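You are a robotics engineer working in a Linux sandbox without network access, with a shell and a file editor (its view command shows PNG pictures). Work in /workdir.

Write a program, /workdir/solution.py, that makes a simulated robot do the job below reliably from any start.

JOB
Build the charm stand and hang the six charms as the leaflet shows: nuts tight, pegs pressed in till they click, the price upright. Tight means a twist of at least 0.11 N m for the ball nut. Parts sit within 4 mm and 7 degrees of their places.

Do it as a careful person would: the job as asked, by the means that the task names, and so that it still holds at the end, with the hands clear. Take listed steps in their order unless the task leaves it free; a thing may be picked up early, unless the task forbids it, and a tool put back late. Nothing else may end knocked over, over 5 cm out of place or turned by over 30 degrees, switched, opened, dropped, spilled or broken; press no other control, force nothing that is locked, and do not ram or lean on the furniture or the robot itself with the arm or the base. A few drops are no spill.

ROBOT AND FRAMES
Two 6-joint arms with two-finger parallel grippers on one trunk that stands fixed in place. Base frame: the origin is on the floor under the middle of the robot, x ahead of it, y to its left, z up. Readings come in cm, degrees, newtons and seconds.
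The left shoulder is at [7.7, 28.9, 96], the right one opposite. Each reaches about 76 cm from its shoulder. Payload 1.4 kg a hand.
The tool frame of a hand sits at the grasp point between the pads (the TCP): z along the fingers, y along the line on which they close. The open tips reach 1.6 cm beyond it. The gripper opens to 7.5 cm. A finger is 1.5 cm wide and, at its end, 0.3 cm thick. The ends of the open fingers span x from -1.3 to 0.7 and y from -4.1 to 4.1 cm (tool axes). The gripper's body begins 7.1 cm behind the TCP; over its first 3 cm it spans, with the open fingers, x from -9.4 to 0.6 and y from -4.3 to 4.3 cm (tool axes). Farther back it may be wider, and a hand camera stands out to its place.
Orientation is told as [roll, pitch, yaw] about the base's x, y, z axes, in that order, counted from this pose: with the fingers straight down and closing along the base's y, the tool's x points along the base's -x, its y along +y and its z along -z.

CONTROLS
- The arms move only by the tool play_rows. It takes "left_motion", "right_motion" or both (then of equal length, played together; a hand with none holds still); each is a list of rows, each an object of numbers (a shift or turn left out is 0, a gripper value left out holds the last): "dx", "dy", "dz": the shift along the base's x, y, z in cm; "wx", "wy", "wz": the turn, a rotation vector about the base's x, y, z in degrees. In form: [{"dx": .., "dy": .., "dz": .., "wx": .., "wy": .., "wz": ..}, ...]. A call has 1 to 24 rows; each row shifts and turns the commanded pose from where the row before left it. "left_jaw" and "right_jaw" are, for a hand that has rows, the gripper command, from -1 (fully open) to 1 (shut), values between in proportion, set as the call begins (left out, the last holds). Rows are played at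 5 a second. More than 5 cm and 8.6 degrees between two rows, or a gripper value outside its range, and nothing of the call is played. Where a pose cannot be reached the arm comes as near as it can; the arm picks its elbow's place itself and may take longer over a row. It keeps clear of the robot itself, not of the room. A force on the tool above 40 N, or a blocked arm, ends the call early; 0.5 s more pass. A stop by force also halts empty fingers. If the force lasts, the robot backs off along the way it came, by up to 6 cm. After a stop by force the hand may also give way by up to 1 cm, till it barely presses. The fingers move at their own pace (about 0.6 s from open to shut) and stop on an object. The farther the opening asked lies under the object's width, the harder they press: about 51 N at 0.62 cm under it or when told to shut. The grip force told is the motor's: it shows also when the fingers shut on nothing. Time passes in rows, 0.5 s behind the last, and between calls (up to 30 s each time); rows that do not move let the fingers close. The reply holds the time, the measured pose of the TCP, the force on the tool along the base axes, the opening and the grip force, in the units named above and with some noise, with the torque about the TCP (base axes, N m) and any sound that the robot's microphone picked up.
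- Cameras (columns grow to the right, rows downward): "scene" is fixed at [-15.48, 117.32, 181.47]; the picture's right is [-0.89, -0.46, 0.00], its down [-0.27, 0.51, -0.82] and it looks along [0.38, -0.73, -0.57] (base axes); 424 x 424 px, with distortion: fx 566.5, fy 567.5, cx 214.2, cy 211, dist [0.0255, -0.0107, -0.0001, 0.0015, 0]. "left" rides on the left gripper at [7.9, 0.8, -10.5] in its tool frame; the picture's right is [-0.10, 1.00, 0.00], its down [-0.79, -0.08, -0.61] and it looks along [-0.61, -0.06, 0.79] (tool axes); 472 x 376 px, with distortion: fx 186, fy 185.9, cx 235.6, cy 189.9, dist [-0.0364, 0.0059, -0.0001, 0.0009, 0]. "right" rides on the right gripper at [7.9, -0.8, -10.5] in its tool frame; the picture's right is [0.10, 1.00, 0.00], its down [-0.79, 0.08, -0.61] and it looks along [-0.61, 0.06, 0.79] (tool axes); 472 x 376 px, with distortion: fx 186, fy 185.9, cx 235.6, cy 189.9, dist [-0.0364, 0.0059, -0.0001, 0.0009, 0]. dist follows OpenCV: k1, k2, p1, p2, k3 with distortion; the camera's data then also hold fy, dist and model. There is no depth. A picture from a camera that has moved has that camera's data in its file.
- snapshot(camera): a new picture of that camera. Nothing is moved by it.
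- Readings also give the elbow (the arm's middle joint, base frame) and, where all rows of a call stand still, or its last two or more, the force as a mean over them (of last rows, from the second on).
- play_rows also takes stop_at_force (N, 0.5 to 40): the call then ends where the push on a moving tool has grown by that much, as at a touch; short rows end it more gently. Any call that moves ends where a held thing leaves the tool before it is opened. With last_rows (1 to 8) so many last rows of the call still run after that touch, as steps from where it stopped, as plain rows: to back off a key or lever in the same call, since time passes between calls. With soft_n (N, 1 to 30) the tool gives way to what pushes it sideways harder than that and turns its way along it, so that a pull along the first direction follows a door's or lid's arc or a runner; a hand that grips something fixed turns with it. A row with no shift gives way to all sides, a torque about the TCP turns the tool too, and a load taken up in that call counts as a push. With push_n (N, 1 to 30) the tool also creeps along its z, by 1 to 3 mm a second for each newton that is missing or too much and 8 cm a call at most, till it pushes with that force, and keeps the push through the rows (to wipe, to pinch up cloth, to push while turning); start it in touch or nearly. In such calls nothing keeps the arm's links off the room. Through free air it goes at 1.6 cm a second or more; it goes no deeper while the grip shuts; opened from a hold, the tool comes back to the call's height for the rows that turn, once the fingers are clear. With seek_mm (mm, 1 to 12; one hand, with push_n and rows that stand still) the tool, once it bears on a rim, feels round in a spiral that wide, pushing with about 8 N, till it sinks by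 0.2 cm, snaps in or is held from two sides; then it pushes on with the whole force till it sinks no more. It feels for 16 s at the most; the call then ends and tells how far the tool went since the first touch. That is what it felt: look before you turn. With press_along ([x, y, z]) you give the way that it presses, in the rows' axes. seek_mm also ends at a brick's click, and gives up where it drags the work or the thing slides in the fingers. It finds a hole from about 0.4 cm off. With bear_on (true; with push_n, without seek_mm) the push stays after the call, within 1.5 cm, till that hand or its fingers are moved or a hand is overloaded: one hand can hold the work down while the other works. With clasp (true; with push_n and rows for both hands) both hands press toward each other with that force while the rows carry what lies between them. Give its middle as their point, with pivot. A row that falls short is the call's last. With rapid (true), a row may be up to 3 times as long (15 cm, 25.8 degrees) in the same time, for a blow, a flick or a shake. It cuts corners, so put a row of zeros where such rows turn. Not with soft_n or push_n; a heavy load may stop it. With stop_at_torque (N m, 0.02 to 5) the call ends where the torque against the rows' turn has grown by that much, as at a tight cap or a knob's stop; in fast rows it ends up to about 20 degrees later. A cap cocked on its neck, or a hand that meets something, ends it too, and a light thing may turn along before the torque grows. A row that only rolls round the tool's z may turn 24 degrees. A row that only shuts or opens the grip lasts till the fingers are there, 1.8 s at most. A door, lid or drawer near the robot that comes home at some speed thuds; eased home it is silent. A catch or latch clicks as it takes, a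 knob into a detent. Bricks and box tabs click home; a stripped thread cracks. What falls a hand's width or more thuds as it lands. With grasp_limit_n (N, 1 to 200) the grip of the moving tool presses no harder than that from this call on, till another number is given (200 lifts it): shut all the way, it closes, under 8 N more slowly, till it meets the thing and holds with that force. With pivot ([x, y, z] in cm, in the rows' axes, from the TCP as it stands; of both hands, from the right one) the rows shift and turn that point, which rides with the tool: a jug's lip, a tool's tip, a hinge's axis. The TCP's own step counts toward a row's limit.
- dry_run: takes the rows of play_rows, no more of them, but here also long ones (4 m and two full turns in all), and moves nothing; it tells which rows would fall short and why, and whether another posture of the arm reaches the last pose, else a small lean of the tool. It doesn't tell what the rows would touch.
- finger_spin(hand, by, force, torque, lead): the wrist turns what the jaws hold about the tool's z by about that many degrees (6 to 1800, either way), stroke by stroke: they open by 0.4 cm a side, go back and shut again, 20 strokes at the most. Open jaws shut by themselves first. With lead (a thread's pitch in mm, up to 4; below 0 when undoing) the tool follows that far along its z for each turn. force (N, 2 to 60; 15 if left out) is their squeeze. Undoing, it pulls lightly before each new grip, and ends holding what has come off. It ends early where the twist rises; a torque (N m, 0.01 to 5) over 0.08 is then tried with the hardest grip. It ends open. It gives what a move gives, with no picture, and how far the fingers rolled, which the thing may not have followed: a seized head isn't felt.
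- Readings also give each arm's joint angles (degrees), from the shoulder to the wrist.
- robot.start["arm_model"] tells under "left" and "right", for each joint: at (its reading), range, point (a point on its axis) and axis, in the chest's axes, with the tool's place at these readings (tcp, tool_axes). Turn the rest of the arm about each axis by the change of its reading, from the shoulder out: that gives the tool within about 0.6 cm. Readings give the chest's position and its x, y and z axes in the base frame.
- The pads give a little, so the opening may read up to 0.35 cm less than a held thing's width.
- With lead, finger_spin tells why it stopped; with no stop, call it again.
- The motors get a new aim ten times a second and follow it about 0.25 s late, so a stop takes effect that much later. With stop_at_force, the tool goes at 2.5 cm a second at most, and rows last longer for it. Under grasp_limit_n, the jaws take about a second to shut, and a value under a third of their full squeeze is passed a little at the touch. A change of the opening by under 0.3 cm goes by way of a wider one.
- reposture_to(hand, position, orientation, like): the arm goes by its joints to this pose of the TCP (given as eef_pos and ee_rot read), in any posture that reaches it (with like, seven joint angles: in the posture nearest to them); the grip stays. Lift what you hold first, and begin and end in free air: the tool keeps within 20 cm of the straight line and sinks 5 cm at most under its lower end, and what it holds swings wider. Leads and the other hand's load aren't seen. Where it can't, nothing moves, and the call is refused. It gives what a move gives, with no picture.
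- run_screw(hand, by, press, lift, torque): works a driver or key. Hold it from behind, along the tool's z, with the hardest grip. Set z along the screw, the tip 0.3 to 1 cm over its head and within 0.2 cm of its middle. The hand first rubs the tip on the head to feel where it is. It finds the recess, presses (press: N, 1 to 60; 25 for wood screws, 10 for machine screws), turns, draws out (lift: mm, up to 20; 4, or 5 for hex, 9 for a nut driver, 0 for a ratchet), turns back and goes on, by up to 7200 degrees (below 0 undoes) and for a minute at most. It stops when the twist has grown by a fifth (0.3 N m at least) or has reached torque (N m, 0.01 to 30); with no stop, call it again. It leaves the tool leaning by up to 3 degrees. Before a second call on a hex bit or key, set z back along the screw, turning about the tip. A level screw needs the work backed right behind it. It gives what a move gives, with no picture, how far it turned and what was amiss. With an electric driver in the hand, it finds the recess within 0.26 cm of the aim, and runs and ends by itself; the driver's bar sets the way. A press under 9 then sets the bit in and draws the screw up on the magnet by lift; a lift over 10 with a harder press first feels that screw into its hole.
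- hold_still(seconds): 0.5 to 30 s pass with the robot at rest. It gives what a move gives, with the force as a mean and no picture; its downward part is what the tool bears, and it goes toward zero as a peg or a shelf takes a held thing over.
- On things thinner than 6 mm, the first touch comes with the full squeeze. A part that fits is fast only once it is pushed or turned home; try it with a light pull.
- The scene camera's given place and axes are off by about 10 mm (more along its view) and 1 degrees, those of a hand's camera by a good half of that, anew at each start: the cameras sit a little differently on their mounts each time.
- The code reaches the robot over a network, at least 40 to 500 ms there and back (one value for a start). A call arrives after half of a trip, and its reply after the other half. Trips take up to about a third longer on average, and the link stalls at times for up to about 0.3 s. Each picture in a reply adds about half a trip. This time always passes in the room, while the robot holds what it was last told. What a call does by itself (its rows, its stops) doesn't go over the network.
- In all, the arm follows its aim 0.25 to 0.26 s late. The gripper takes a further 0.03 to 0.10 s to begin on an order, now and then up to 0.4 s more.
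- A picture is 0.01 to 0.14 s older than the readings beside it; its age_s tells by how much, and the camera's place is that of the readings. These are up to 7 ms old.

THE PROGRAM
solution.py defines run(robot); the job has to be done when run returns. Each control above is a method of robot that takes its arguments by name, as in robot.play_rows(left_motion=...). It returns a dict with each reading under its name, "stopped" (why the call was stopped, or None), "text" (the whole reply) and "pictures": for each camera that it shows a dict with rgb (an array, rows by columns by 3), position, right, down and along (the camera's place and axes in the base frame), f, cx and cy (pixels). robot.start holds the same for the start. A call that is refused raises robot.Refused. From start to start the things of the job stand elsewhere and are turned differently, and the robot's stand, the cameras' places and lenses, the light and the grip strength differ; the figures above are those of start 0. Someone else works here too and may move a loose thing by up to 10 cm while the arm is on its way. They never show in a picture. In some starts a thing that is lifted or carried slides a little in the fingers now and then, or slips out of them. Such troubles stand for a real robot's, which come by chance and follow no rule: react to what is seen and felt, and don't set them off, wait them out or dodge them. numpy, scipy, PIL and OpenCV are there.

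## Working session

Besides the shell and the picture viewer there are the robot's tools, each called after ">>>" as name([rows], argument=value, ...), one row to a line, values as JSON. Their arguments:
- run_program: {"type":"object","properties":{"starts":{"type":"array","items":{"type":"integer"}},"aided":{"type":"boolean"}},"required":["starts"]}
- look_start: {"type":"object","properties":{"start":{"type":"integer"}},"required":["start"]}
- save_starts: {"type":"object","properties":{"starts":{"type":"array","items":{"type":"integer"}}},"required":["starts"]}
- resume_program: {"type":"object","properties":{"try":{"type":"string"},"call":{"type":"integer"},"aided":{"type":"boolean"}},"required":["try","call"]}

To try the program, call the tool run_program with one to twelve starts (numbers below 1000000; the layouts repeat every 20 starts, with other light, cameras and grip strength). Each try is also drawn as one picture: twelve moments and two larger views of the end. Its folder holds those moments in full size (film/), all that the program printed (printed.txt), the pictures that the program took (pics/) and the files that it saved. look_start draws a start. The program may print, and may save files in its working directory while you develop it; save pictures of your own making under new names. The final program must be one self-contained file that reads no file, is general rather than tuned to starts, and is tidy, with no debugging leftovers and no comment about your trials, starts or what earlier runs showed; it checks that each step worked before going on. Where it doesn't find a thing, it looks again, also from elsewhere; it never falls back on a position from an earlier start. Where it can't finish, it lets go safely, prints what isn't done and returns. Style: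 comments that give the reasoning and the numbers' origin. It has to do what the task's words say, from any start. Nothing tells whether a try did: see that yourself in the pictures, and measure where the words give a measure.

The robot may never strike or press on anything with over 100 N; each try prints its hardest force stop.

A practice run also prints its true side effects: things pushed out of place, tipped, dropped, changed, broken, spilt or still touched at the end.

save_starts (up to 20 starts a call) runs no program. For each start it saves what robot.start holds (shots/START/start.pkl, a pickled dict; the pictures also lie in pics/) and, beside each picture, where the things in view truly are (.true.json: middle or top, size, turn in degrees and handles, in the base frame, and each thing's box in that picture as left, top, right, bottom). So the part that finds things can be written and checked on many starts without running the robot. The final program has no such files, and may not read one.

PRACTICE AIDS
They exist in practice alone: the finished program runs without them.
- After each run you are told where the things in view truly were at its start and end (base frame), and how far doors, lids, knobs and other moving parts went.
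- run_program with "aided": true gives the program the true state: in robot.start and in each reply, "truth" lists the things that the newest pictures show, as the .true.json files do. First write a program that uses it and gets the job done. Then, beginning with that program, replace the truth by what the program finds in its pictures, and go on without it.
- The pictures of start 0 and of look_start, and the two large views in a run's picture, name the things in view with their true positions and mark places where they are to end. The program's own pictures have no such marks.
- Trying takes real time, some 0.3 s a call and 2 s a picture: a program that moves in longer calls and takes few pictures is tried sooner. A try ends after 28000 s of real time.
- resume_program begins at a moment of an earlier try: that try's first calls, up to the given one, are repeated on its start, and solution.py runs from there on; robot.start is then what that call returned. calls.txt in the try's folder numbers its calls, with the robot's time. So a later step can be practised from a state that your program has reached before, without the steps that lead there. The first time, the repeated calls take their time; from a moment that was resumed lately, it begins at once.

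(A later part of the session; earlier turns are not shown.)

View /workdir/v/a.png

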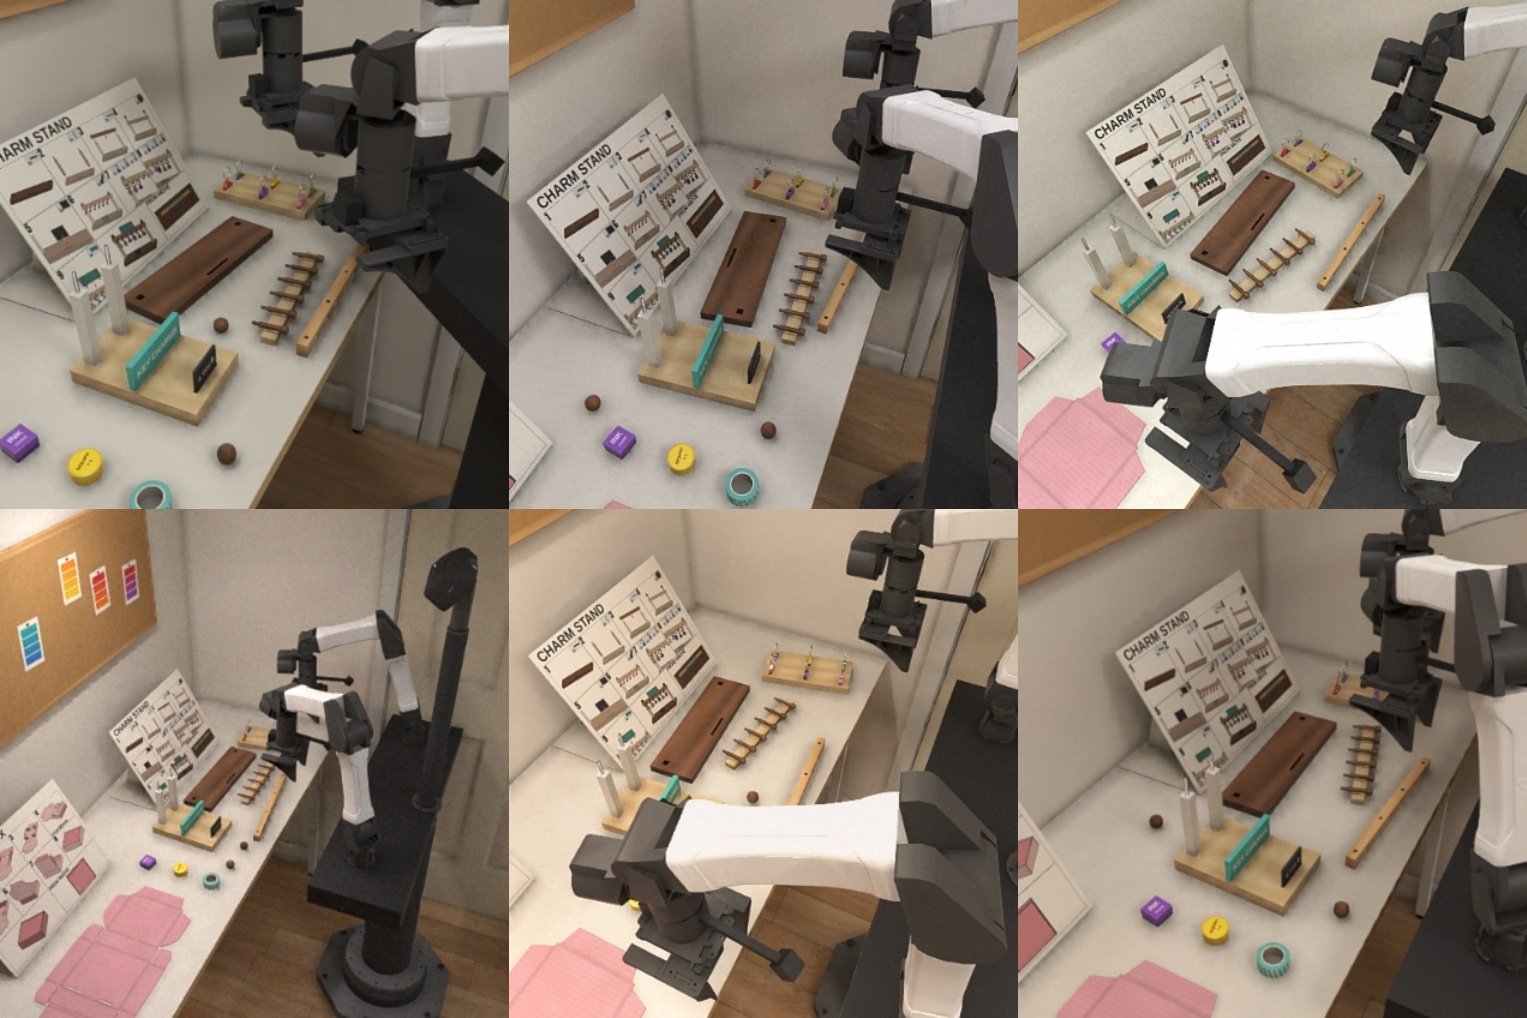

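```bash
cd /workdir; ls; wc -l src/*.py dev/*.py; echo; cat /tmp/p0.txt | cut -c1-220 | head -150
```

```text
dev
pics
runs
shots
solution.py
src
start0
v
   158 src/10_geometry.py
   142 src/20_shapes.py
   140 src/30_parts.py
   493 src/40_vision.py
    81 src/45_finding.py
   223 src/50_arms.py
   138 src/55_routes.py
   178 src/60_grips.py
   137 src/65_looking.py
   123 src/70_handling.py
   221 src/75_fitting.py
    87 src/80_nuts.py
   108 src/85_pegs.py
    86 src/90_job.py
    31 dev/arm0.py
     5 dev/build.py
  2334 dev/built.py
    59 dev/bundle.py
   102 dev/devlog.py
    21 dev/fake.py
    25 dev/fr.py
    54 dev/geo.py
    16 dev/k0.py
   101 dev/meas.py
     7 dev/miss.py
    17 dev/mont.py
    28 dev/off.py
    12 dev/ov.py
    20 dev/t1.py
     8 dev/t10.py
    28 dev/t2.py
    15 dev/t3.py
    18 dev/t4.py
    14 dev/t5.py
    10 dev/t6.py
     8 dev/t7.py
    26 dev/t8.py
    14 dev/t9.py
    13 dev/zoom.py
  5301 total

 0 left post      picks L 32 R  0 places L 46 R 26 left c0.2 w1.8 y1 l60 r0 -> c0.2 y1 l60 r0 1s
 0 right post     picks L 32 R  0 places L  0 R 46 left c1.0 w1.8 y1 l80 r-0 at [-0.8  0.  11.8] HAND w1.8 [ 0.7 -0.   5.8] y-179 l70 r0  1s
 0 rail           picks L 23 R 12 places L 26 R 36 left c1.7 w1.8 y-91 l0 r0 at [ 0.  -3.4  2.2] HAND w2.4 [-0.1 -0.3  1.2] y-19 l90 r-90  0s
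 0 nut 1 started  picks L 14 R  0 places L 12 R 12 left c1.6 w2.6 y-75 l50 r0 -> c0.7 y-14 l50 r-0 0s
 0 nut 1 tight    ('left', 25.0, -65.0) 0s
 0 nut 0 started  picks L 18 R  2 places L  0 R 12 right c1.6 w2.6 y45 l50 r0 -> c0.6 y1 l50 r0 0s
 0 nut 0 tight    ('right', 62.5, -27.5) 0s
 0 price          picks L 58 R  3 places L  0 R  2 right c2.4 w6.0 y1 l60 r0 at [-0.4  0.   3.6] HAND w0.5 [ 0.  -0.4  3.3] y91 l150 r-180 DOUBLE 0s
 0 peg 1          7.8 peg 0 left 1s
 0 peg 2          7.0 peg 1 left 1s
 0 peg 3          7.7 peg 5 right 0s
 0 peg 4          7.9 peg 4 right 0s
 0 peg 5          11.0 peg 3 right 0s
 0 peg 6          inf peg 2 right 0s
 0 star           picks L  0 R 10 places L 10 R 10 right c0.3 w2.8 y-5 l60 r-0 -> c1.0 y1 l60 r0 0s
 0 flower         picks L  0 R 14 places L 12 R 12 right c0.3 w2.8 y-5 l60 r-0 -> c0.7 y1 l60 r0 0s
 0 cloud          picks L  0 R  4 places L 10 R 10 right c0.3 w2.8 y-5 l50 r0 -> c0.6 y1 l50 r0 0s
 0 butterfly      picks L  0 R 10 places L  8 R 12 right c0.3 w2.8 y-5 l50 r0 -> c0.5 y1 l50 r0 0s
 0 tree           picks L  0 R 14 places L  2 R 12 right c0.3 w2.8 y-5 l40 r-0 -> c0.4 y1 l40 r0 0s
 0 house          picks L  0 R  6 places L  0 R 12 right c0.3 w2.8 y-5 l50 r0 -> c0.6 y1 l50 r0 0s
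 0 header         picks L 24 R  0 places L 20 R 32 left c2.1 w1.0 y-89 l20 r180 at [0.  4.6 3.7] HAND w4.57 [-0.7  0.   2.5] y1 l70 r90  0s
 1 left post      picks L 74 R  0 places L 40 R 30 left c0.2 w1.8 y-0 l60 r0 -> c0.2 y0 l60 r0 1s
 1 right post     picks L112 R 12 places L 14 R 68 right c0.6 w1.8 y-0 l80 r0 -> c0.6 y-0 l80 r0 1s
 1 rail           picks L 20 R 20 places L 33 R 22 right c1.7 w1.8 y-97 l0 r180 at [0.  3.4 2.2] HAND w2.4 [0.  0.4 1.2] y-0 l90 r90  0s
 1 nut 0 started  picks L 15 R 10 places L 22 R 12 left c1.5 w2.6 y-18 l30 r0 -> c0.6 y-15 l30 r0 0s
 1 nut 0 tight    ('left', 22.5, -67.5) 0s
 1 nut 1 started  picks L 16 R 16 places L 12 R 22 right c1.5 w2.6 y18 l30 r0 -> c0.6 y0 l30 r0 0s
 1 nut 1 tight    ('right', 62.5, -27.5) 0s
 1 price          picks L 63 R 11 places L  2 R  2 left c1.3 w6.0 y-0 l40 r-0 -> c0.8 y0 l40 r0 0s
 1 peg 1          5.7 peg 0 left 1s
 1 peg 2          5.2 peg 1 left 1s
 1 peg 3          5.2 peg 2 left 1s
 1 peg 4          5.2 peg 3 left 1s
 1 peg 5          6.1 peg 4 left 1s
 1 peg 6          8.3 peg 5 left 1s
 1 star           picks L  0 R 16 places L 10 R 10 right c0.3 w2.8 y11 l50 r0 -> c0.6 y0 l50 r0 0s
 1 flower         picks L  0 R 14 places L 14 R 12 right c1.1 w2.8 y11 l40 r-0 -> c0.4 y-0 l40 r0 0s
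 1 cloud          picks L  0 R 10 places L 12 R 14 right c0.3 w2.8 y11 l40 r0 -> c0.4 y0 l40 r0 0s
 1 butterfly      picks L  0 R 14 places L 12 R 16 right c0.3 w2.8 y11 l40 r-0 -> c0.4 y-0 l40 r0 0s
 1 tree           picks L  0 R 16 places L 10 R 14 right c0.3 w2.8 y11 l30 r-0 -> c0.8 y-0 l30 r0 0s
 1 house          picks L  0 R  8 places L  8 R 10 right c0.9 w2.8 y11 l50 r0 -> c0.6 y0 l50 r0 0s
 1 header         picks L 46 R  6 places L 25 R 28 right c0.2 w1.0 y90 l60 r-0 at [ 0.  -0.4  3.4] HAND w1.0 [0.  5.  3.3] y-90 l70 r0  1s
 3 left post      picks L 32 R  0 places L 44 R 16 left c0.2 w1.8 y7 l60 r0 -> c0.2 y9 l60 r0 0s
 3 right post     picks L 32 R  0 places L  0 R 46 left c1.0 w1.8 y7 l80 r-0 at [-0.8  0.  11.8] HAND w1.8 [ 0.7 -0.   5.8] y-171 l70 r-0  1s
 3 rail           picks L  9 R 29 places L 32 R 36 right c1.7 w1.8 y-90 l0 r-180 at [0.  3.4 2.2] HAND w2.4 [0.  0.4 1.2] y9 l90 r90  0s
 3 nut 1 started  picks L 18 R  2 places L 12 R 12 left c1.6 w2.6 y60 l50 r0 -> c0.6 y9 l50 r0 0s
 3 nut 1 tight    ('left', 30.0, -60.0) 0s
 3 nut 0 started  picks L 16 R  4 places L  8 R 12 right c1.6 w2.6 y5 l50 r-0 -> c0.6 y9 l50 r0 0s
 3 nut 0 tight    ('right', 70.0, -20.0) 0s
 3 price          picks L 63 R  0 places L  2 R  2 left c0.8 w6.0 y7 l40 r-0 -> c0.9 y9 l40 r0 0s
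 3 peg 1          8.2 peg 5 right 1s
 3 peg 2          4.3 peg 4 right 1s
 3 peg 3          5.4 peg 3 right 1s
 3 peg 4          6.3 peg 2 right 1s
 3 peg 5          7.2 peg 1 right 0s
 3 peg 6          9.0 peg 0 right 0s
 3 star           picks L  0 R 10 places L 12 R  8 right c0.3 w2.8 y23 l60 r0 at [-0.6  0.   0.2] HAND w0.8 [ 0.   0.6 -3.7] y-81 l120 r180  0s
 3 flower         picks L  0 R 16 places L 12 R 10 right c0.3 w2.8 y23 l60 r0 -> c0.7 y9 l60 r0 0s
 3 cloud          picks L  0 R  4 places L 10 R 10 right c0.3 w2.8 y23 l50 r-0 -> c1.0 y9 l50 r0 0s
 3 butterfly      picks L  0 R 12 places L 10 R 10 right c0.3 w2.8 y23 l50 r0 -> c0.5 y9 l50 r0 0s
 3 tree           picks L  0 R 14 places L  8 R 12 right c0.3 w2.8 y23 l50 r0 -> c0.5 y9 l50 r0 0s
 3 house          picks L  0 R  8 places L  6 R 12 right c0.3 w2.8 y23 l50 r-0 -> c0.6 y9 l50 r0 0s
 3 header         picks L 11 R  0 places L 23 R 33 left c1.9 w1.0 y-83 l40 r-0 at [ 0.  -4.2  3.5] HAND w1.0 [0.  5.  3.2] y-81 l120 r180  0s
 4 left post      picks L  4 R 28 places L  0 R 44 right c0.2 w1.8 y-42 l60 r0 -> c0.2 y-52 l60 r0 0s
 4 right post     picks L  4 R 36 places L  0 R 86 right c0.6 w1.8 y-42 l50 r0 -> c0.6 y38 l50 r-0 0s
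 4 rail           picks L  7 R 13 places L  0 R 13 right c2.5 w1.8 y46 l10 r0 -> c1.0 y38 l10 r-0 0s
 4 nut 0 started  picks L 16 R  8 places L  0 R 26 right c1.5 w2.6 y37 l30 r0 -> c0.6 y-37 l30 r-0 0s
 4 nut 0 tight    ('right', -20.0, -55.0) 0s
 4 nut 1 started  picks L  4 R 15 places L  0 R 32 right c1.4 w2.6 y34 l20 r0 -> c0.6 y-52 l20 r-0 0s
failed: out of reach
 4 nut 1 tight    None 0s
 4 price          picks L  4 R 31 places L  0 R  2 right c0.7 w6.0 y-42 l50 r0 -> c0.7 y-52 l50 r0 0s
 4 peg 1          inf None None 0s
 4 peg 2          inf None None 0s
 4 peg 3          inf None None 0s
 4 peg 4          inf None None 0s
 4 peg 5          inf None None 0s
 4 peg 6          inf None None 0s
 4 star           picks L  0 R 16 places L  4 R 12 right c0.8 w2.8 y-46 l50 r0 -> c0.6 y-52 l50 r0 0s
 4 flower         picks L  0 R 14 places L  4 R 16 right c0.4 w2.8 y-46 l20 r0 -> c1.2 y-52 l20 r-0 0s
 4 cloud          picks L  0 R 12 places L  0 R 16 right c0.3 w2.8 y-46 l40 r0 -> c0.4 y-52 l40 r-0 0s
 4 butterfly      picks L  0 R 16 places L  0 R 16 right c0.4 w2.8 y-46 l40 r0 -> c0.4 y-52 l40 r-0 0s
 4 tree           picks L  0 R 16 places L  0 R 14 right c1.2 w2.8 y-46 l30 r0 -> c0.8 y-52 l30 r-0 0s
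 4 house          picks L  0 R 14 places L  0 R  6 right c0.3 w2.8 y-46 l50 r0 -> c1.2 y-52 l50 r0 0s
 4 header         picks L  0 R 15 places L  0 R 40 right c0.2 w1.0 y48 l30 r0 -> c0.2 y38 l30 r-0 0s
 5 left post      picks L 36 R  0 places L 36 R 36 left c0.2 w1.8 y6 l60 r-0 -> c0.2 y8 l60 r-0 0s
 5 right post     picks L 60 R 14 places L  0 R 50 right c0.6 w1.8 y6 l80 r-0 -> c0.6 y8 l80 r0 0s
 5 rail           picks L  9 R 27 places L 23 R 10 right c1.7 w1.8 y-93 l0 r180 at [0.  3.4 2.2] HAND w2.4 [0.1 0.3 1.2] y-2 l90 r90  0s
 5 nut 1 started  picks L  6 R  0 places L 16 R 14 left c1.6 w2.6 y-25 l50 r0 -> c0.6 y8 l50 r-0 0s
 5 nut 1 tight    ('left', 17.5, -72.5) 0s
 5 nut 0 started  picks L 18 R  4 places L  4 R 20 right c1.6 w2.6 y38 l50 r0 -> c0.6 y8 l50 r-0 0s
 5 nut 0 tight    ('right', 60.0, -25.0) 0s
 5 price          picks L 49 R 12 places L  2 R  3 right c0.7 w6.0 y6 l50 r0 -> c0.7 y8 l50 r-0 0s
 5 peg 1          5.3 peg 0 left 1s
 5 peg 2          5.1 peg 1 left 1s
 5 peg 3          5.2 peg 2 left 1s
 5 peg 4          5.7 peg 3 left 1s
 5 peg 5          8.7 peg 5 right 0s
 5 peg 6          10.4 peg 4 right 0s
 5 star           picks L  0 R 12 places L 12 R 12 right c0.3 w2.8 y-6 l50 r0 -> c0.6 y8 l50 r-0 0s
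 5 flower         picks L  0 R 16 places L 10 R 14 right c0.3 w2.8 y-6 l40 r0 -> c0.4 y8 l40 r-0 0s
 5 cloud          picks L  0 R  6 places L  8 R 12 right c0.3 w2.8 y-6 l40 r0 -> c0.4 y8 l40 r-0 0s
 5 butterfly      picks L  0 R 12 places L  8 R 14 right c0.3 w2.8 y-6 l40 r0 -> c0.4 y8 l40 r-0 0s
 5 tree           picks L  0 R 14 places L  0 R 14 right c0.3 w2.8 y-6 l40 r0 -> c0.4 y8 l40 r-0 0s
 5 house          picks L  0 R  8 places L  0 R 10 right c0.3 w2.8 y-6 l50 r0 -> c0.6 y8 l50 r-0 0s
 5 header         picks L 31 R  0 places L 16 R 35 left c1.1 w1.0 y-84 l50 r-0 at [0.  5.  3.4] HAND w4.57 [-0.7  0.   2.5] y8 l70 r90  1s
 6 left post      picks L 36 R  0 places L 40 R 28 left c0.2 w1.8 y-21 l60 r0 -> c0.2 y2 l60 r-0 1s
 6 right post     picks L 36 R  0 places L  0 R 48 left c1.0 w1.8 y-21 l70 r0 at [-0.7  0.  12. ] HAND w1.8 [ 0.7 -0.   5.8] y-178 l70 r-0  1s
 6 rail           picks L 14 R 23 places L 32 R 21 right c1.7 w1.8 y-91 l0 r-180 at [0.  3.4 2.2] HAND w2.4 [0.  0.4 1.2] y2 l90 r90  0s
 6 nut 0 started  picks L 15 R  2 places L 20 R 12 left c1.6 w2.6 y64 l50 r0 -> c0.6 y2 l50 r0 0s
 6 nut 0 tight    ('left', 22.5, -67.5) 0s
 6 nut 1 started  picks L 16 R 14 places L 10 R 22 right c1.5 w2.6 y5 l30 r-0 -> c0.6 y2 l30 r-0 0s
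 6 nut 1 tight    ('right', 62.5, -27.5) 0s
 6 price          picks L 63 R  7 places L  2 R  2 left c0.8 w6.0 y-21 l40 r0 -> c0.8 y2 l40 r-0 0s
 6 peg 1          5.6 peg 0 left 1s
 6 peg 2          5.1 peg 1 left 1s
 6 peg 3          5.1 peg 2 left 1s
 6 peg 4          5.1 peg 3 left 1s
 6 peg 5          6.0 peg 4 left 1s
 6 peg 6          8.8 peg 5 right 0s
 6 star           picks L  0 R 14 places L 12 R 12 right c0.3 w2.8 y28 l50 r0 -> c0.6 y2 l50 r0 0s
 6 flower         picks L  0 R 18 places L 14 R 12 right c0.3 w2.8 y28 l40 r0 -> c0.4 y2 l40 r0 0s
 6 cloud          picks L  0 R  8 places L 12 R 14 right c0.3 w2.8 y28 l40 r0 -> c0.4 y2 l40 r-0 0s
 6 butterfly      picks L  0 R 16 places L 10 R 14 right c0.3 w2.8 y28 l40 r0 -> c0.4 y2 l40 r0 0s
 6 tree           picks L  0 R 10 places L 10 R 14 right c0.8 w2.8 y28 l20 r-0 -> c1.6 y2 l20 r0 0s
 6 house          picks L  0 R  8 places L  6 R 10 right c0.3 w2.8 y28 l50 r0 -> c0.6 y2 l50 r0 0s
 6 header         picks L 43 R  3 places L 24 R 30 right c0.2 w1.0 y69 l60 r-0 at [ 0.  -0.4  3.4] HAND w1.0 [0.  5.  3.3] y-88 l70 r-0  0s
 7 left post      picks L 36 R  0 places L 46 R 10 left c0.2 w1.8 y8 l60 r0 -> c0.2 y-9 l60 r0 0s
 7 right post     picks L 36 R  0 places L 14 R116 left c0.6 w1.8 y8 l80 r-0 -> c0.6 y-9 l80 r0 0s
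 7 rail           picks L 13 R 27 places L 36 R 33 right c1.7 w1.8 y-83 l0 r-180 at [0.  3.4 2.2] HAND w2.4 [0.  0.4 1.2] y-9 l90 r90  0s
 7 nut 1 started  picks L 18 R  2 places L 14 R 10 left c1.6 w2.6 y-66 l50 r0 -> c0.6 y-9 l50 r0 0s
 7 nut 1 tight    ('left', 20.0, -70.0) 0s
 7 nut 0 started  picks L 18 R  4 places L 12 R 20 right c1.6 w2.6 y95 l50 r-0 -> c0.6 y-9 l50 r0 0s
 7 nut 0 tight    ('right', 60.0, -30.0) 0s
 7 price          picks L 59 R  3 places L  2 R  2 left c0.8 w6.0 y8 l40 r0 -> c0.8 y-9 l40 r0 0s
 7 peg 1          7.0 peg 0 left 1s
 7 peg 2          5.9 peg 5 right 1s
 7 peg 3          5.2 peg 4 right 1s
 7 peg 4          5.3 peg 1 left 1s
 7 peg 5          6.2 peg 2 left 1s
 7 peg 6          6.7 peg 3 right 1s
 7 star           picks L  0 R 14 places L 12 R  8 right c0.3 w2.8 y-20 l60 r0 at [-0.6  0.   0.2] HAND w0.8 [ 0.   0.1 -4.1] y-99 l160 r-0  0s
 7 flower         picks L  0 R 16 places L 12 R  8 right c0.9 w2.8 y-20 l60 r-0 -> c0.7 y-9 l60 r-0 0s
 7 cloud          picks L  0 R  8 places L 12 R 10 right c0.3 w2.8 y-20 l50 r0 -> c0.6 y-9 l50 r-0 0s
 7 butterfly      picks L  0 R 14 places L 10 R 12 right c0.3 w2.8 y-20 l40 r-0 -> c0.4 y-9 l40 r0 0s
 7 tree           picks L  0 R 16 places L 12 R 14 right c0.3 w2.8 y-20 l40 r-0 -> c0.4 y-9 l40 r0 0s
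 7 house          picks L  0 R 10 places L 10 R 12 right c0.3 w2.8 y-20 l50 r0 -> c0.6 y-9 l50 r0 0s
 7 header         picks L 42 R  0 places L 30 R 25 left c0.2 w1.0 y-82 l50 r-0 at [0.  0.4 3.4] HAND w1.0 [ 0.  -5.   3.3] y81 l70 r-0  0s
 8 left post      picks L 36 R  0 places L 50 R  8 left c0.2 w1.8 y11 l60 r-0 -> c0.2 y-11 l60 r0 0s
 8 right post     picks L 78 R  0 places L 38 R 88 left c0.2 w1.8 y11 l60 r-0 -> c0.2 y-11 l60 r0 1s
```

```bash
cd /workdir; cat /tmp/p1.txt | cut -c1-220 | head -150; ps aux | grep python | head; df -h /workdir | tail -1
```

```text
11 left post      picks L 22 R  0 places L 36 R 16 left c0.2 w1.8 y-1 l60 r0 -> c0.2 y5 l60 r0 1s
11 right post     picks L 22 R  0 places L  0 R 46 left c1.0 w1.8 y-1 l90 r0 at [-0.8  0.  11.7] HAND w1.8 [ 0.7 -0.   5.8] y-175 l70 r0  1s
11 rail           picks L 10 R 29 places L 29 R 36 right c1.7 w1.8 y-88 l0 r180 at [0.  3.4 2.2] HAND w2.4 [0.  0.4 1.2] y5 l90 r90  0s
11 nut 0 started  picks L 18 R  2 places L 14 R 12 left c1.6 w2.6 y-63 l50 r0 -> c0.6 y5 l50 r-0 0s
11 nut 0 tight    ('left', 25.0, -65.0) 0s
11 nut 1 started  picks L 18 R 14 places L  8 R 14 right c1.6 w2.6 y35 l50 r-0 -> c0.6 y5 l50 r0 0s
11 nut 1 tight    ('right', 67.5, -22.5) 0s
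11 price          picks L  5 R  0 places L  1 R  2 left c0.7 w6.0 y-1 l50 r0 -> c1.7 y5 l50 r0 0s
11 peg 1          7.4 peg 0 left 1s
11 peg 2          5.5 peg 5 right 1s
11 peg 3          5.7 peg 4 right 1s
11 peg 4          6.7 peg 1 left 1s
11 peg 5          7.6 peg 3 right 0s
11 peg 6          10.1 peg 2 right 0s
11 star           picks L  0 R 12 places L 12 R 10 right c0.3 w2.8 y-7 l60 r-0 -> c0.7 y5 l60 r-0 0s
11 flower         picks L  0 R 14 places L 10 R 10 right c0.3 w2.8 y-7 l60 r-0 -> c0.7 y5 l60 r-0 0s
11 cloud          picks L  0 R  6 places L 10 R 10 right c0.3 w2.8 y-7 l50 r-0 -> c0.6 y5 l50 r-0 0s
11 butterfly      picks L  0 R 10 places L 10 R 12 right c0.3 w2.8 y-7 l40 r-0 -> c0.5 y5 l40 r0 0s
11 tree           picks L  0 R 14 places L  6 R 12 right c0.3 w2.8 y-7 l40 r-0 -> c0.4 y5 l40 r0 0s
11 house          picks L  0 R  6 places L  0 R 12 right c0.3 w2.8 y-7 l50 r-0 -> c0.6 y5 l50 r-0 0s
11 header         picks L  0 R  0 places L 21 R 33 FAILED 0s
12 left post      picks L 32 R  0 places L 46 R  0 left c0.2 w1.8 y-2 l60 r0 -> c0.2 y-3 l60 r-0 0s
12 right post     picks L 32 R  0 places L  6 R 36 left c1.2 w1.8 y-2 l90 r-0 -> c1.2 y-3 l90 r0 0s
12 rail           picks L 20 R 12 places L 36 R 35 left c1.7 w1.8 y-84 l0 r-0 at [ 0.  -3.4  2.2] HAND w2.4 [-0.  -0.4  1.2] y-3 l90 r-90  0s
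12 nut 1 started  picks L 18 R  0 places L 14 R 12 left c1.6 w2.6 y-42 l50 r0 -> c0.6 y-3 l50 r0 0s
12 nut 1 tight    ('left', 25.0, -65.0) 0s
12 nut 0 started  picks L 18 R  2 places L 12 R 16 right c1.6 w2.6 y65 l50 r0 -> c0.6 y-3 l50 r-0 0s
12 nut 0 tight    ('right', 62.5, -27.5) 0s
12 price          picks L 67 R  0 places L  3 R  3 left c0.7 w6.0 y-2 l50 r0 -> c0.7 y-3 l50 r-0 0s
12 peg 1          8.1 peg 0 left 1s
12 peg 2          6.0 peg 5 right 1s
12 peg 3          5.5 peg 4 right 1s
12 peg 4          6.0 peg 1 left 1s
12 peg 5          6.7 peg 2 left 1s
12 peg 6          7.4 peg 3 right 0s
12 star           picks L  0 R 12 places L 12 R  8 right c0.3 w2.8 y7 l60 r0 at [-0.6  0.   0.2] HAND w0.8 [ 0.   0.6 -3.6] y-93 l110 r-180  0s
12 flower         picks L  0 R 16 places L 12 R 10 right c0.9 w2.8 y7 l60 r0 -> c1.0 y-3 l60 r-0 0s
12 cloud          picks L  0 R  6 places L 10 R 10 right c0.3 w2.8 y7 l50 r0 -> c0.9 y-3 l50 r-0 0s
12 butterfly      picks L  0 R 12 places L 10 R 10 right c0.3 w2.8 y7 l50 r-0 -> c0.5 y-3 l50 r0 0s
12 tree           picks L  0 R 16 places L 10 R 12 right c0.3 w2.8 y7 l40 r-0 -> c0.4 y-3 l40 r0 0s
12 house          picks L  0 R  8 places L  8 R 12 right c0.3 w2.8 y7 l50 r0 -> c0.6 y-3 l50 r-0 0s
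12 header         picks L  0 R  0 places L 30 R 27 FAILED 0s
13 left post      picks L 34 R  0 places L 46 R 46 left c0.2 w1.8 y-4 l60 r0 -> c0.2 y-6 l60 r-0 1s
13 right post     picks L 36 R  4 places L  0 R 92 left c0.6 w1.8 y-4 l80 r0 at [-0.1  0.  11.4] HAND w1.8 [-0.3  0.   5.7] y174 l40 r-180  0s
13 rail           picks L 20 R 20 places L 34 R 17 right c1.7 w1.8 y-93 l0 r180 at [0.  3.4 2.2] HAND w2.4 [0.  0.4 1.2] y-6 l90 r90  0s
13 nut 1 started  picks L 17 R  6 places L 14 R 12 right c1.6 w2.6 y64 l50 r0 -> c0.6 y9 l50 r0 0s
13 nut 1 tight    ('left', 17.5, -72.5) 0s
13 nut 0 started  picks L 16 R 18 places L  8 R 28 right c1.5 w2.6 y-26 l30 r0 -> c0.6 y-6 l30 r-0 0s
13 nut 0 tight    ('right', 55.0, -35.0) 0s
13 price          picks L 66 R  7 places L  2 R  2 left c0.8 w6.0 y-4 l40 r0 -> c0.8 y-6 l40 r-0 0s
13 peg 1          5.8 peg 0 left 1s
13 peg 2          5.3 peg 1 left 1s
13 peg 3          5.3 peg 2 left 0s
13 peg 4          5.3 peg 3 left 0s
13 peg 5          7.6 peg 4 left 1s
13 peg 6          inf None None 0s
13 star           picks L  0 R 10 places L 12 R 12 right c0.3 w2.8 y-21 l50 r-0 -> c0.6 y-6 l50 r0 0s
13 flower         picks L  0 R 16 places L 12 R 14 right c0.3 w2.8 y-21 l40 r0 -> c0.4 y-6 l40 r-0 0s
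13 cloud          picks L  0 R  0 places L 10 R 14 FAILED 0s
13 butterfly      picks L  0 R 14 places L 10 R 14 right c0.3 w2.8 y-21 l40 r0 -> c0.4 y-6 l40 r-0 0s
13 tree           picks L  0 R 16 places L  8 R 14 right c0.5 w2.8 y-21 l40 r0 -> c0.4 y-6 l40 r-0 0s
13 house          picks L  0 R 10 places L  6 R 10 right c0.3 w2.8 y-21 l50 r-0 -> c0.6 y-6 l50 r0 0s
13 header         picks L 48 R  3 places L 25 R 29 left c0.2 w1.0 y-94 l30 r180 at [0.  0.1 3.7] HAND w1.0 [ 0.  -5.   3.3] y84 l70 r0  0s
14 left post      picks L 44 R  0 places L 50 R 42 left c0.2 w1.8 y-1 l60 r0 -> c0.2 y1 l60 r0 1s
14 right post     picks L 80 R  8 places L  2 R 48 right c1.9 w1.8 y-1 l80 r-0 -> c0.6 y1 l80 r-0 0s
14 rail           picks L 20 R 20 places L 33 R 22 right c1.7 w1.8 y-94 l0 r180 at [0.  3.4 2.2] HAND w2.4 [0.  0.4 1.2] y1 l90 r90  0s
14 nut 1 started  picks L 18 R  6 places L 20 R 12 right c1.6 w2.6 y90 l50 r-0 -> c0.6 y31 l50 r0 0s
14 nut 1 tight    ('left', 25.0, -65.0) 0s
14 nut 0 started  picks L  4 R  0 places L 12 R 24 left c1.6 w2.6 y-35 l40 r0 RELAY [32.08 13.27] 1s
14 nut 0 tight    ('right', 62.5, -27.5) 0s
14 price          picks L 64 R  8 places L  2 R  2 left c1.1 w6.0 y-1 l40 r0 -> c0.8 y1 l40 r0 0s
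14 peg 1          5.6 peg 0 left 1s
14 peg 2          5.1 peg 1 left 1s
14 peg 3          5.1 peg 2 left 1s
14 peg 4          5.3 peg 3 left 1s
14 peg 5          7.3 peg 5 right 0s
14 peg 6          10.1 peg 4 right 0s
14 star           picks L  0 R 14 places L 12 R 10 right c0.3 w2.8 y6 l50 r0 -> c0.6 y1 l50 r0 0s
14 flower         picks L  0 R 16 places L 14 R 12 right c0.8 w2.8 y6 l40 r0 -> c0.4 y1 l40 r0 0s
14 cloud          picks L  0 R 10 places L 12 R 14 right c0.3 w2.8 y6 l40 r0 -> c0.4 y1 l40 r0 0s
14 butterfly      picks L  0 R 16 places L 10 R 14 right c0.3 w2.8 y6 l40 r0 -> c0.4 y1 l40 r0 0s
14 tree           picks L  0 R 16 places L 10 R 14 right c0.4 w2.8 y6 l40 r0 -> c0.4 y1 l40 r0 0s
14 house          picks L  0 R 12 places L  8 R 10 right c0.3 w2.8 y6 l50 r-0 -> c0.6 y1 l50 r0 0s
14 header         picks L 48 R  3 places L 25 R 29 right c0.2 w1.0 y89 l60 r0 at [ 0.  -0.4  3.4] HAND w1.0 [0.  5.  3.3] y-89 l70 r0  0s
15 left post      picks L 28 R  0 places L 38 R 40 left c0.2 w1.8 y6 l60 r0 -> c0.9 y4 l60 r0 0s
15 right post     picks L 24 R  8 places L  0 R 36 right c0.9 w1.8 y6 l80 r-0 -> c0.6 y4 l80 r-0 0s
15 rail           picks L 14 R 24 places L  4 R 36 left c2.3 w1.8 y-86 l10 r-0 at [ 0.  -3.3  2.2] HAND w2.4 [-0.1 -0.3  1.2] y-6 l90 r-90  0s
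15 nut 1 started  picks L 18 R  6 places L 12 R 12 left c0.9 w2.6 y0 l0 r100 at [-0.1  0.   2.4] HAND w2.6 [0.  0.  0.2] y-86 l170 r-180  1s
15 nut 1 tight    ('left', 17.5, -72.5) 0s
15 nut 0 started  picks L 18 R 18 places L  0 R 12 right c1.6 w2.6 y56 l50 r-0 -> c0.6 y4 l50 r-0 0s
15 nut 0 tight    ('right', 55.0, -30.0) 0s
15 price          picks L 36 R  9 places L  0 R  3 right c0.7 w6.0 y6 l50 r0 -> c0.7 y4 l50 r0 0s
15 peg 1          7.2 peg 0 left 1s
15 peg 2          5.8 peg 1 left 0s
15 peg 3          11.3 peg 5 right 0s
15 peg 4          inf peg 4 right 0s
15 peg 5          inf peg 3 right 0s
15 peg 6          inf peg 2 right 0s
15 star           picks L  0 R  0 places L 10 R 10 FAILED 0s
15 flower         picks L  0 R  8 places L  8 R 12 right c0.3 w2.8 y0 l0 r-12 at [-0.1  0.   0.6] HAND w0.8 [ 0.  -0.4 -3.9] y94 l140 r180  0s
15 cloud          picks L  0 R  0 places L  0 R 12 FAILED 0s
15 butterfly      picks L  0 R 14 places L  0 R 12 right c0.3 w2.8 y12 l40 r0 -> c0.4 y4 l40 r0 0s
15 tree           picks L  0 R  0 places L  0 R 12 FAILED 0s
15 house          picks L  0 R 10 places L  0 R 12 right c0.3 w2.8 y12 l50 r0 -> c0.6 y4 l50 r0 0s
15 header         picks L 13 R  0 places L  1 R 36 left c1.1 w1.0 y-84 l60 r0 at [0.  5.  3.4] HAND w4.57 [-0.7  0.   2.5] y4 l70 r90  0s
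16 left post      picks L 36 R  0 places L 50 R 18 left c0.2 w1.8 y-0 l60 r0 -> c0.2 y0 l60 r0 0s
16 right post     picks L 34 R  0 places L 14 R 44 left c0.6 w1.8 y-0 l80 r0 -> c1.1 y0 l80 r0 0s
16 rail           picks L 17 R 18 places L 36 R 36 right c1.8 w1.8 y-97 l0 r180 at [0.  3.4 2.2] HAND w2.4 [0.  0.4 1.2] y-0 l90 r90  0s
16 nut 1 started  picks L 18 R  0 places L 14 R 10 left c1.6 w2.6 y-56 l50 r-0 -> c0.6 y0 l50 r0 0s
16 nut 1 tight    ('left', 25.0, -65.0) 0s
16 nut 0 started  picks L  0 R  0 places L 10 R 16 FAILED 1s
16 nut 0 tight    ('right', 65.0, -25.0) 0s
16 price          picks L 67 R  0 places L  3 R  3 left c0.7 w6.0 y-0 l50 r-0 -> c0.7 y0 l50 r0 0s
16 peg 1          7.0 peg 0 left 1s
16 peg 2          4.8 peg 5 right 1s
16 peg 3          4.9 peg 4 right 1s
16 peg 4          5.4 peg 3 right 1s
16 peg 5          5.9 peg 2 right 1s
16 peg 6          6.9 peg 1 right 1s
16 star           picks L  0 R 12 places L 12 R 10 right c0.3 w2.8 y22 l60 r0 -> c1.5 y0 l60 r0 0s
16 flower         picks L  0 R 16 places L 14 R 10 right c0.9 w2.8 y22 l60 r0 -> c0.7 y0 l60 r0 0s
16 cloud          picks L  0 R  6 places L 12 R 10 right c0.3 w2.8 y22 l50 r-0 -> c0.6 y0 l50 r0 0s
16 butterfly      picks L  0 R 14 places L 10 R 12 right c0.3 w2.8 y22 l40 r0 -> c0.4 y-0 l40 r0 0s
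16 tree           picks L  0 R 16 places L 12 R 14 right c0.3 w2.8 y22 l40 r0 -> c0.4 y0 l40 r0 0s
16 house          picks L  0 R 10 places L 10 R 12 right c0.3 w2.8 y22 l50 r0 -> c0.6 y-0 l50 r0 0s
16 header         picks L 33 R  0 places L 27 R 27 left c1.5 w1.0 y-90 l0 r180 at [0.  4.4 3.7] HAND w4.57 [-0.7 -0.1  2.5] y11 l70 r94  1s
17 left post      picks L 36 R  0 places L 50 R 46 left c0.2 w1.8 y1 l60 r0 -> c0.2 y9 l60 r0 1s
17 right post     picks L 32 R  0 places L  0 R 50 left c1.0 w1.8 y1 l80 r-0 at [-0.8  0.  11.8] HAND w1.8 [ 0.7 -0.   5.8] y-171 l70 r-0  2s
17 rail           picks L 12 R 23 places L 26 R  7 right c1.7 w1.8 y-96 l0 r180 at [0.  3.4 2.2] HAND w2.4 [0.  0.4 1.2] y9 l90 r90  0s
17 nut 1 started  picks L 18 R 16 places L 22 R 14 left c1.5 w2.6 y-98 l30 r-0 -> c0.6 y-51 l30 r-0 0s
17 nut 1 tight    ('left', 17.5, -72.5) 0s
17 nut 0 started  picks L 18 R 18 places L  8 R 22 right c1.5 w2.6 y25 l30 r0 -> c0.6 y9 l30 r0 0s
17 nut 0 tight    ('right', 60.0, -25.0) 0s
17 price          picks L 53 R  4 places L  2 R  2 left c0.7 w6.0 y1 l50 r0 -> c0.7 y9 l50 r0 0s
17 peg 1          5.3 peg 0 left 1s
17 peg 2          5.0 peg 1 left 1s
17 peg 3          5.0 peg 2 left 1s
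17 peg 4          5.0 peg 3 left 1s
17 peg 5          5.9 peg 4 left 1s
17 peg 6          10.1 peg 5 right 0s
17 star           picks L  0 R 16 places L 12 R 12 right c0.4 w2.8 y-0 l50 r0 -> c0.6 y9 l50 r0 0s
17 flower         picks L  0 R 16 places L 12 R 12 right c0.7 w2.8 y-0 l30 r0 -> c0.7 y9 l30 r0 0s
17 cloud          picks L  0 R 12 places L 10 R 14 right c0.3 w2.8 y-0 l40 r-0 -> c0.4 y9 l40 r0 0s
17 butterfly      picks L  0 R 16 places L  8 R 14 right c0.3 w2.8 y-0 l40 r-0 -> c0.4 y9 l40 r0 0s
17 tree           picks L  0 R 14 places L  6 R 14 right c0.4 w2.8 y-0 l30 r0 -> c0.8 y9 l30 r0 0s
17 house          picks L  0 R 14 places L  0 R 10 right c0.3 w2.8 y-0 l50 r0 -> c0.6 y9 l50 r0 0s
17 header         picks L 36 R  0 places L 17 R 33 left c2.7 w1.0 y-89 l60 r0 -> c1.1 y-81 l60 r0 0s
18 left post      picks L 32 R  0 places L 42 R 32 left c0.2 w1.8 y8 l60 r0 -> c0.2 y0 l60 r0 0s
18 right post     picks L 32 R  0 places L  0 R 36 FAILED 1s
18 rail           picks L 12 R 24 places L 18 R 36 right c1.7 w1.8 y-90 l0 r-180 at [0.  3.4 2.2] HAND w2.4 [ 0.2 -1.7  1.2] y-30 l90 r90  0s
agent     6660  0.0  0.0   4320  2604 ?        S    21:46   0:00 grep python
/dev/vda        252G  5.4G   76G   7% /
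```

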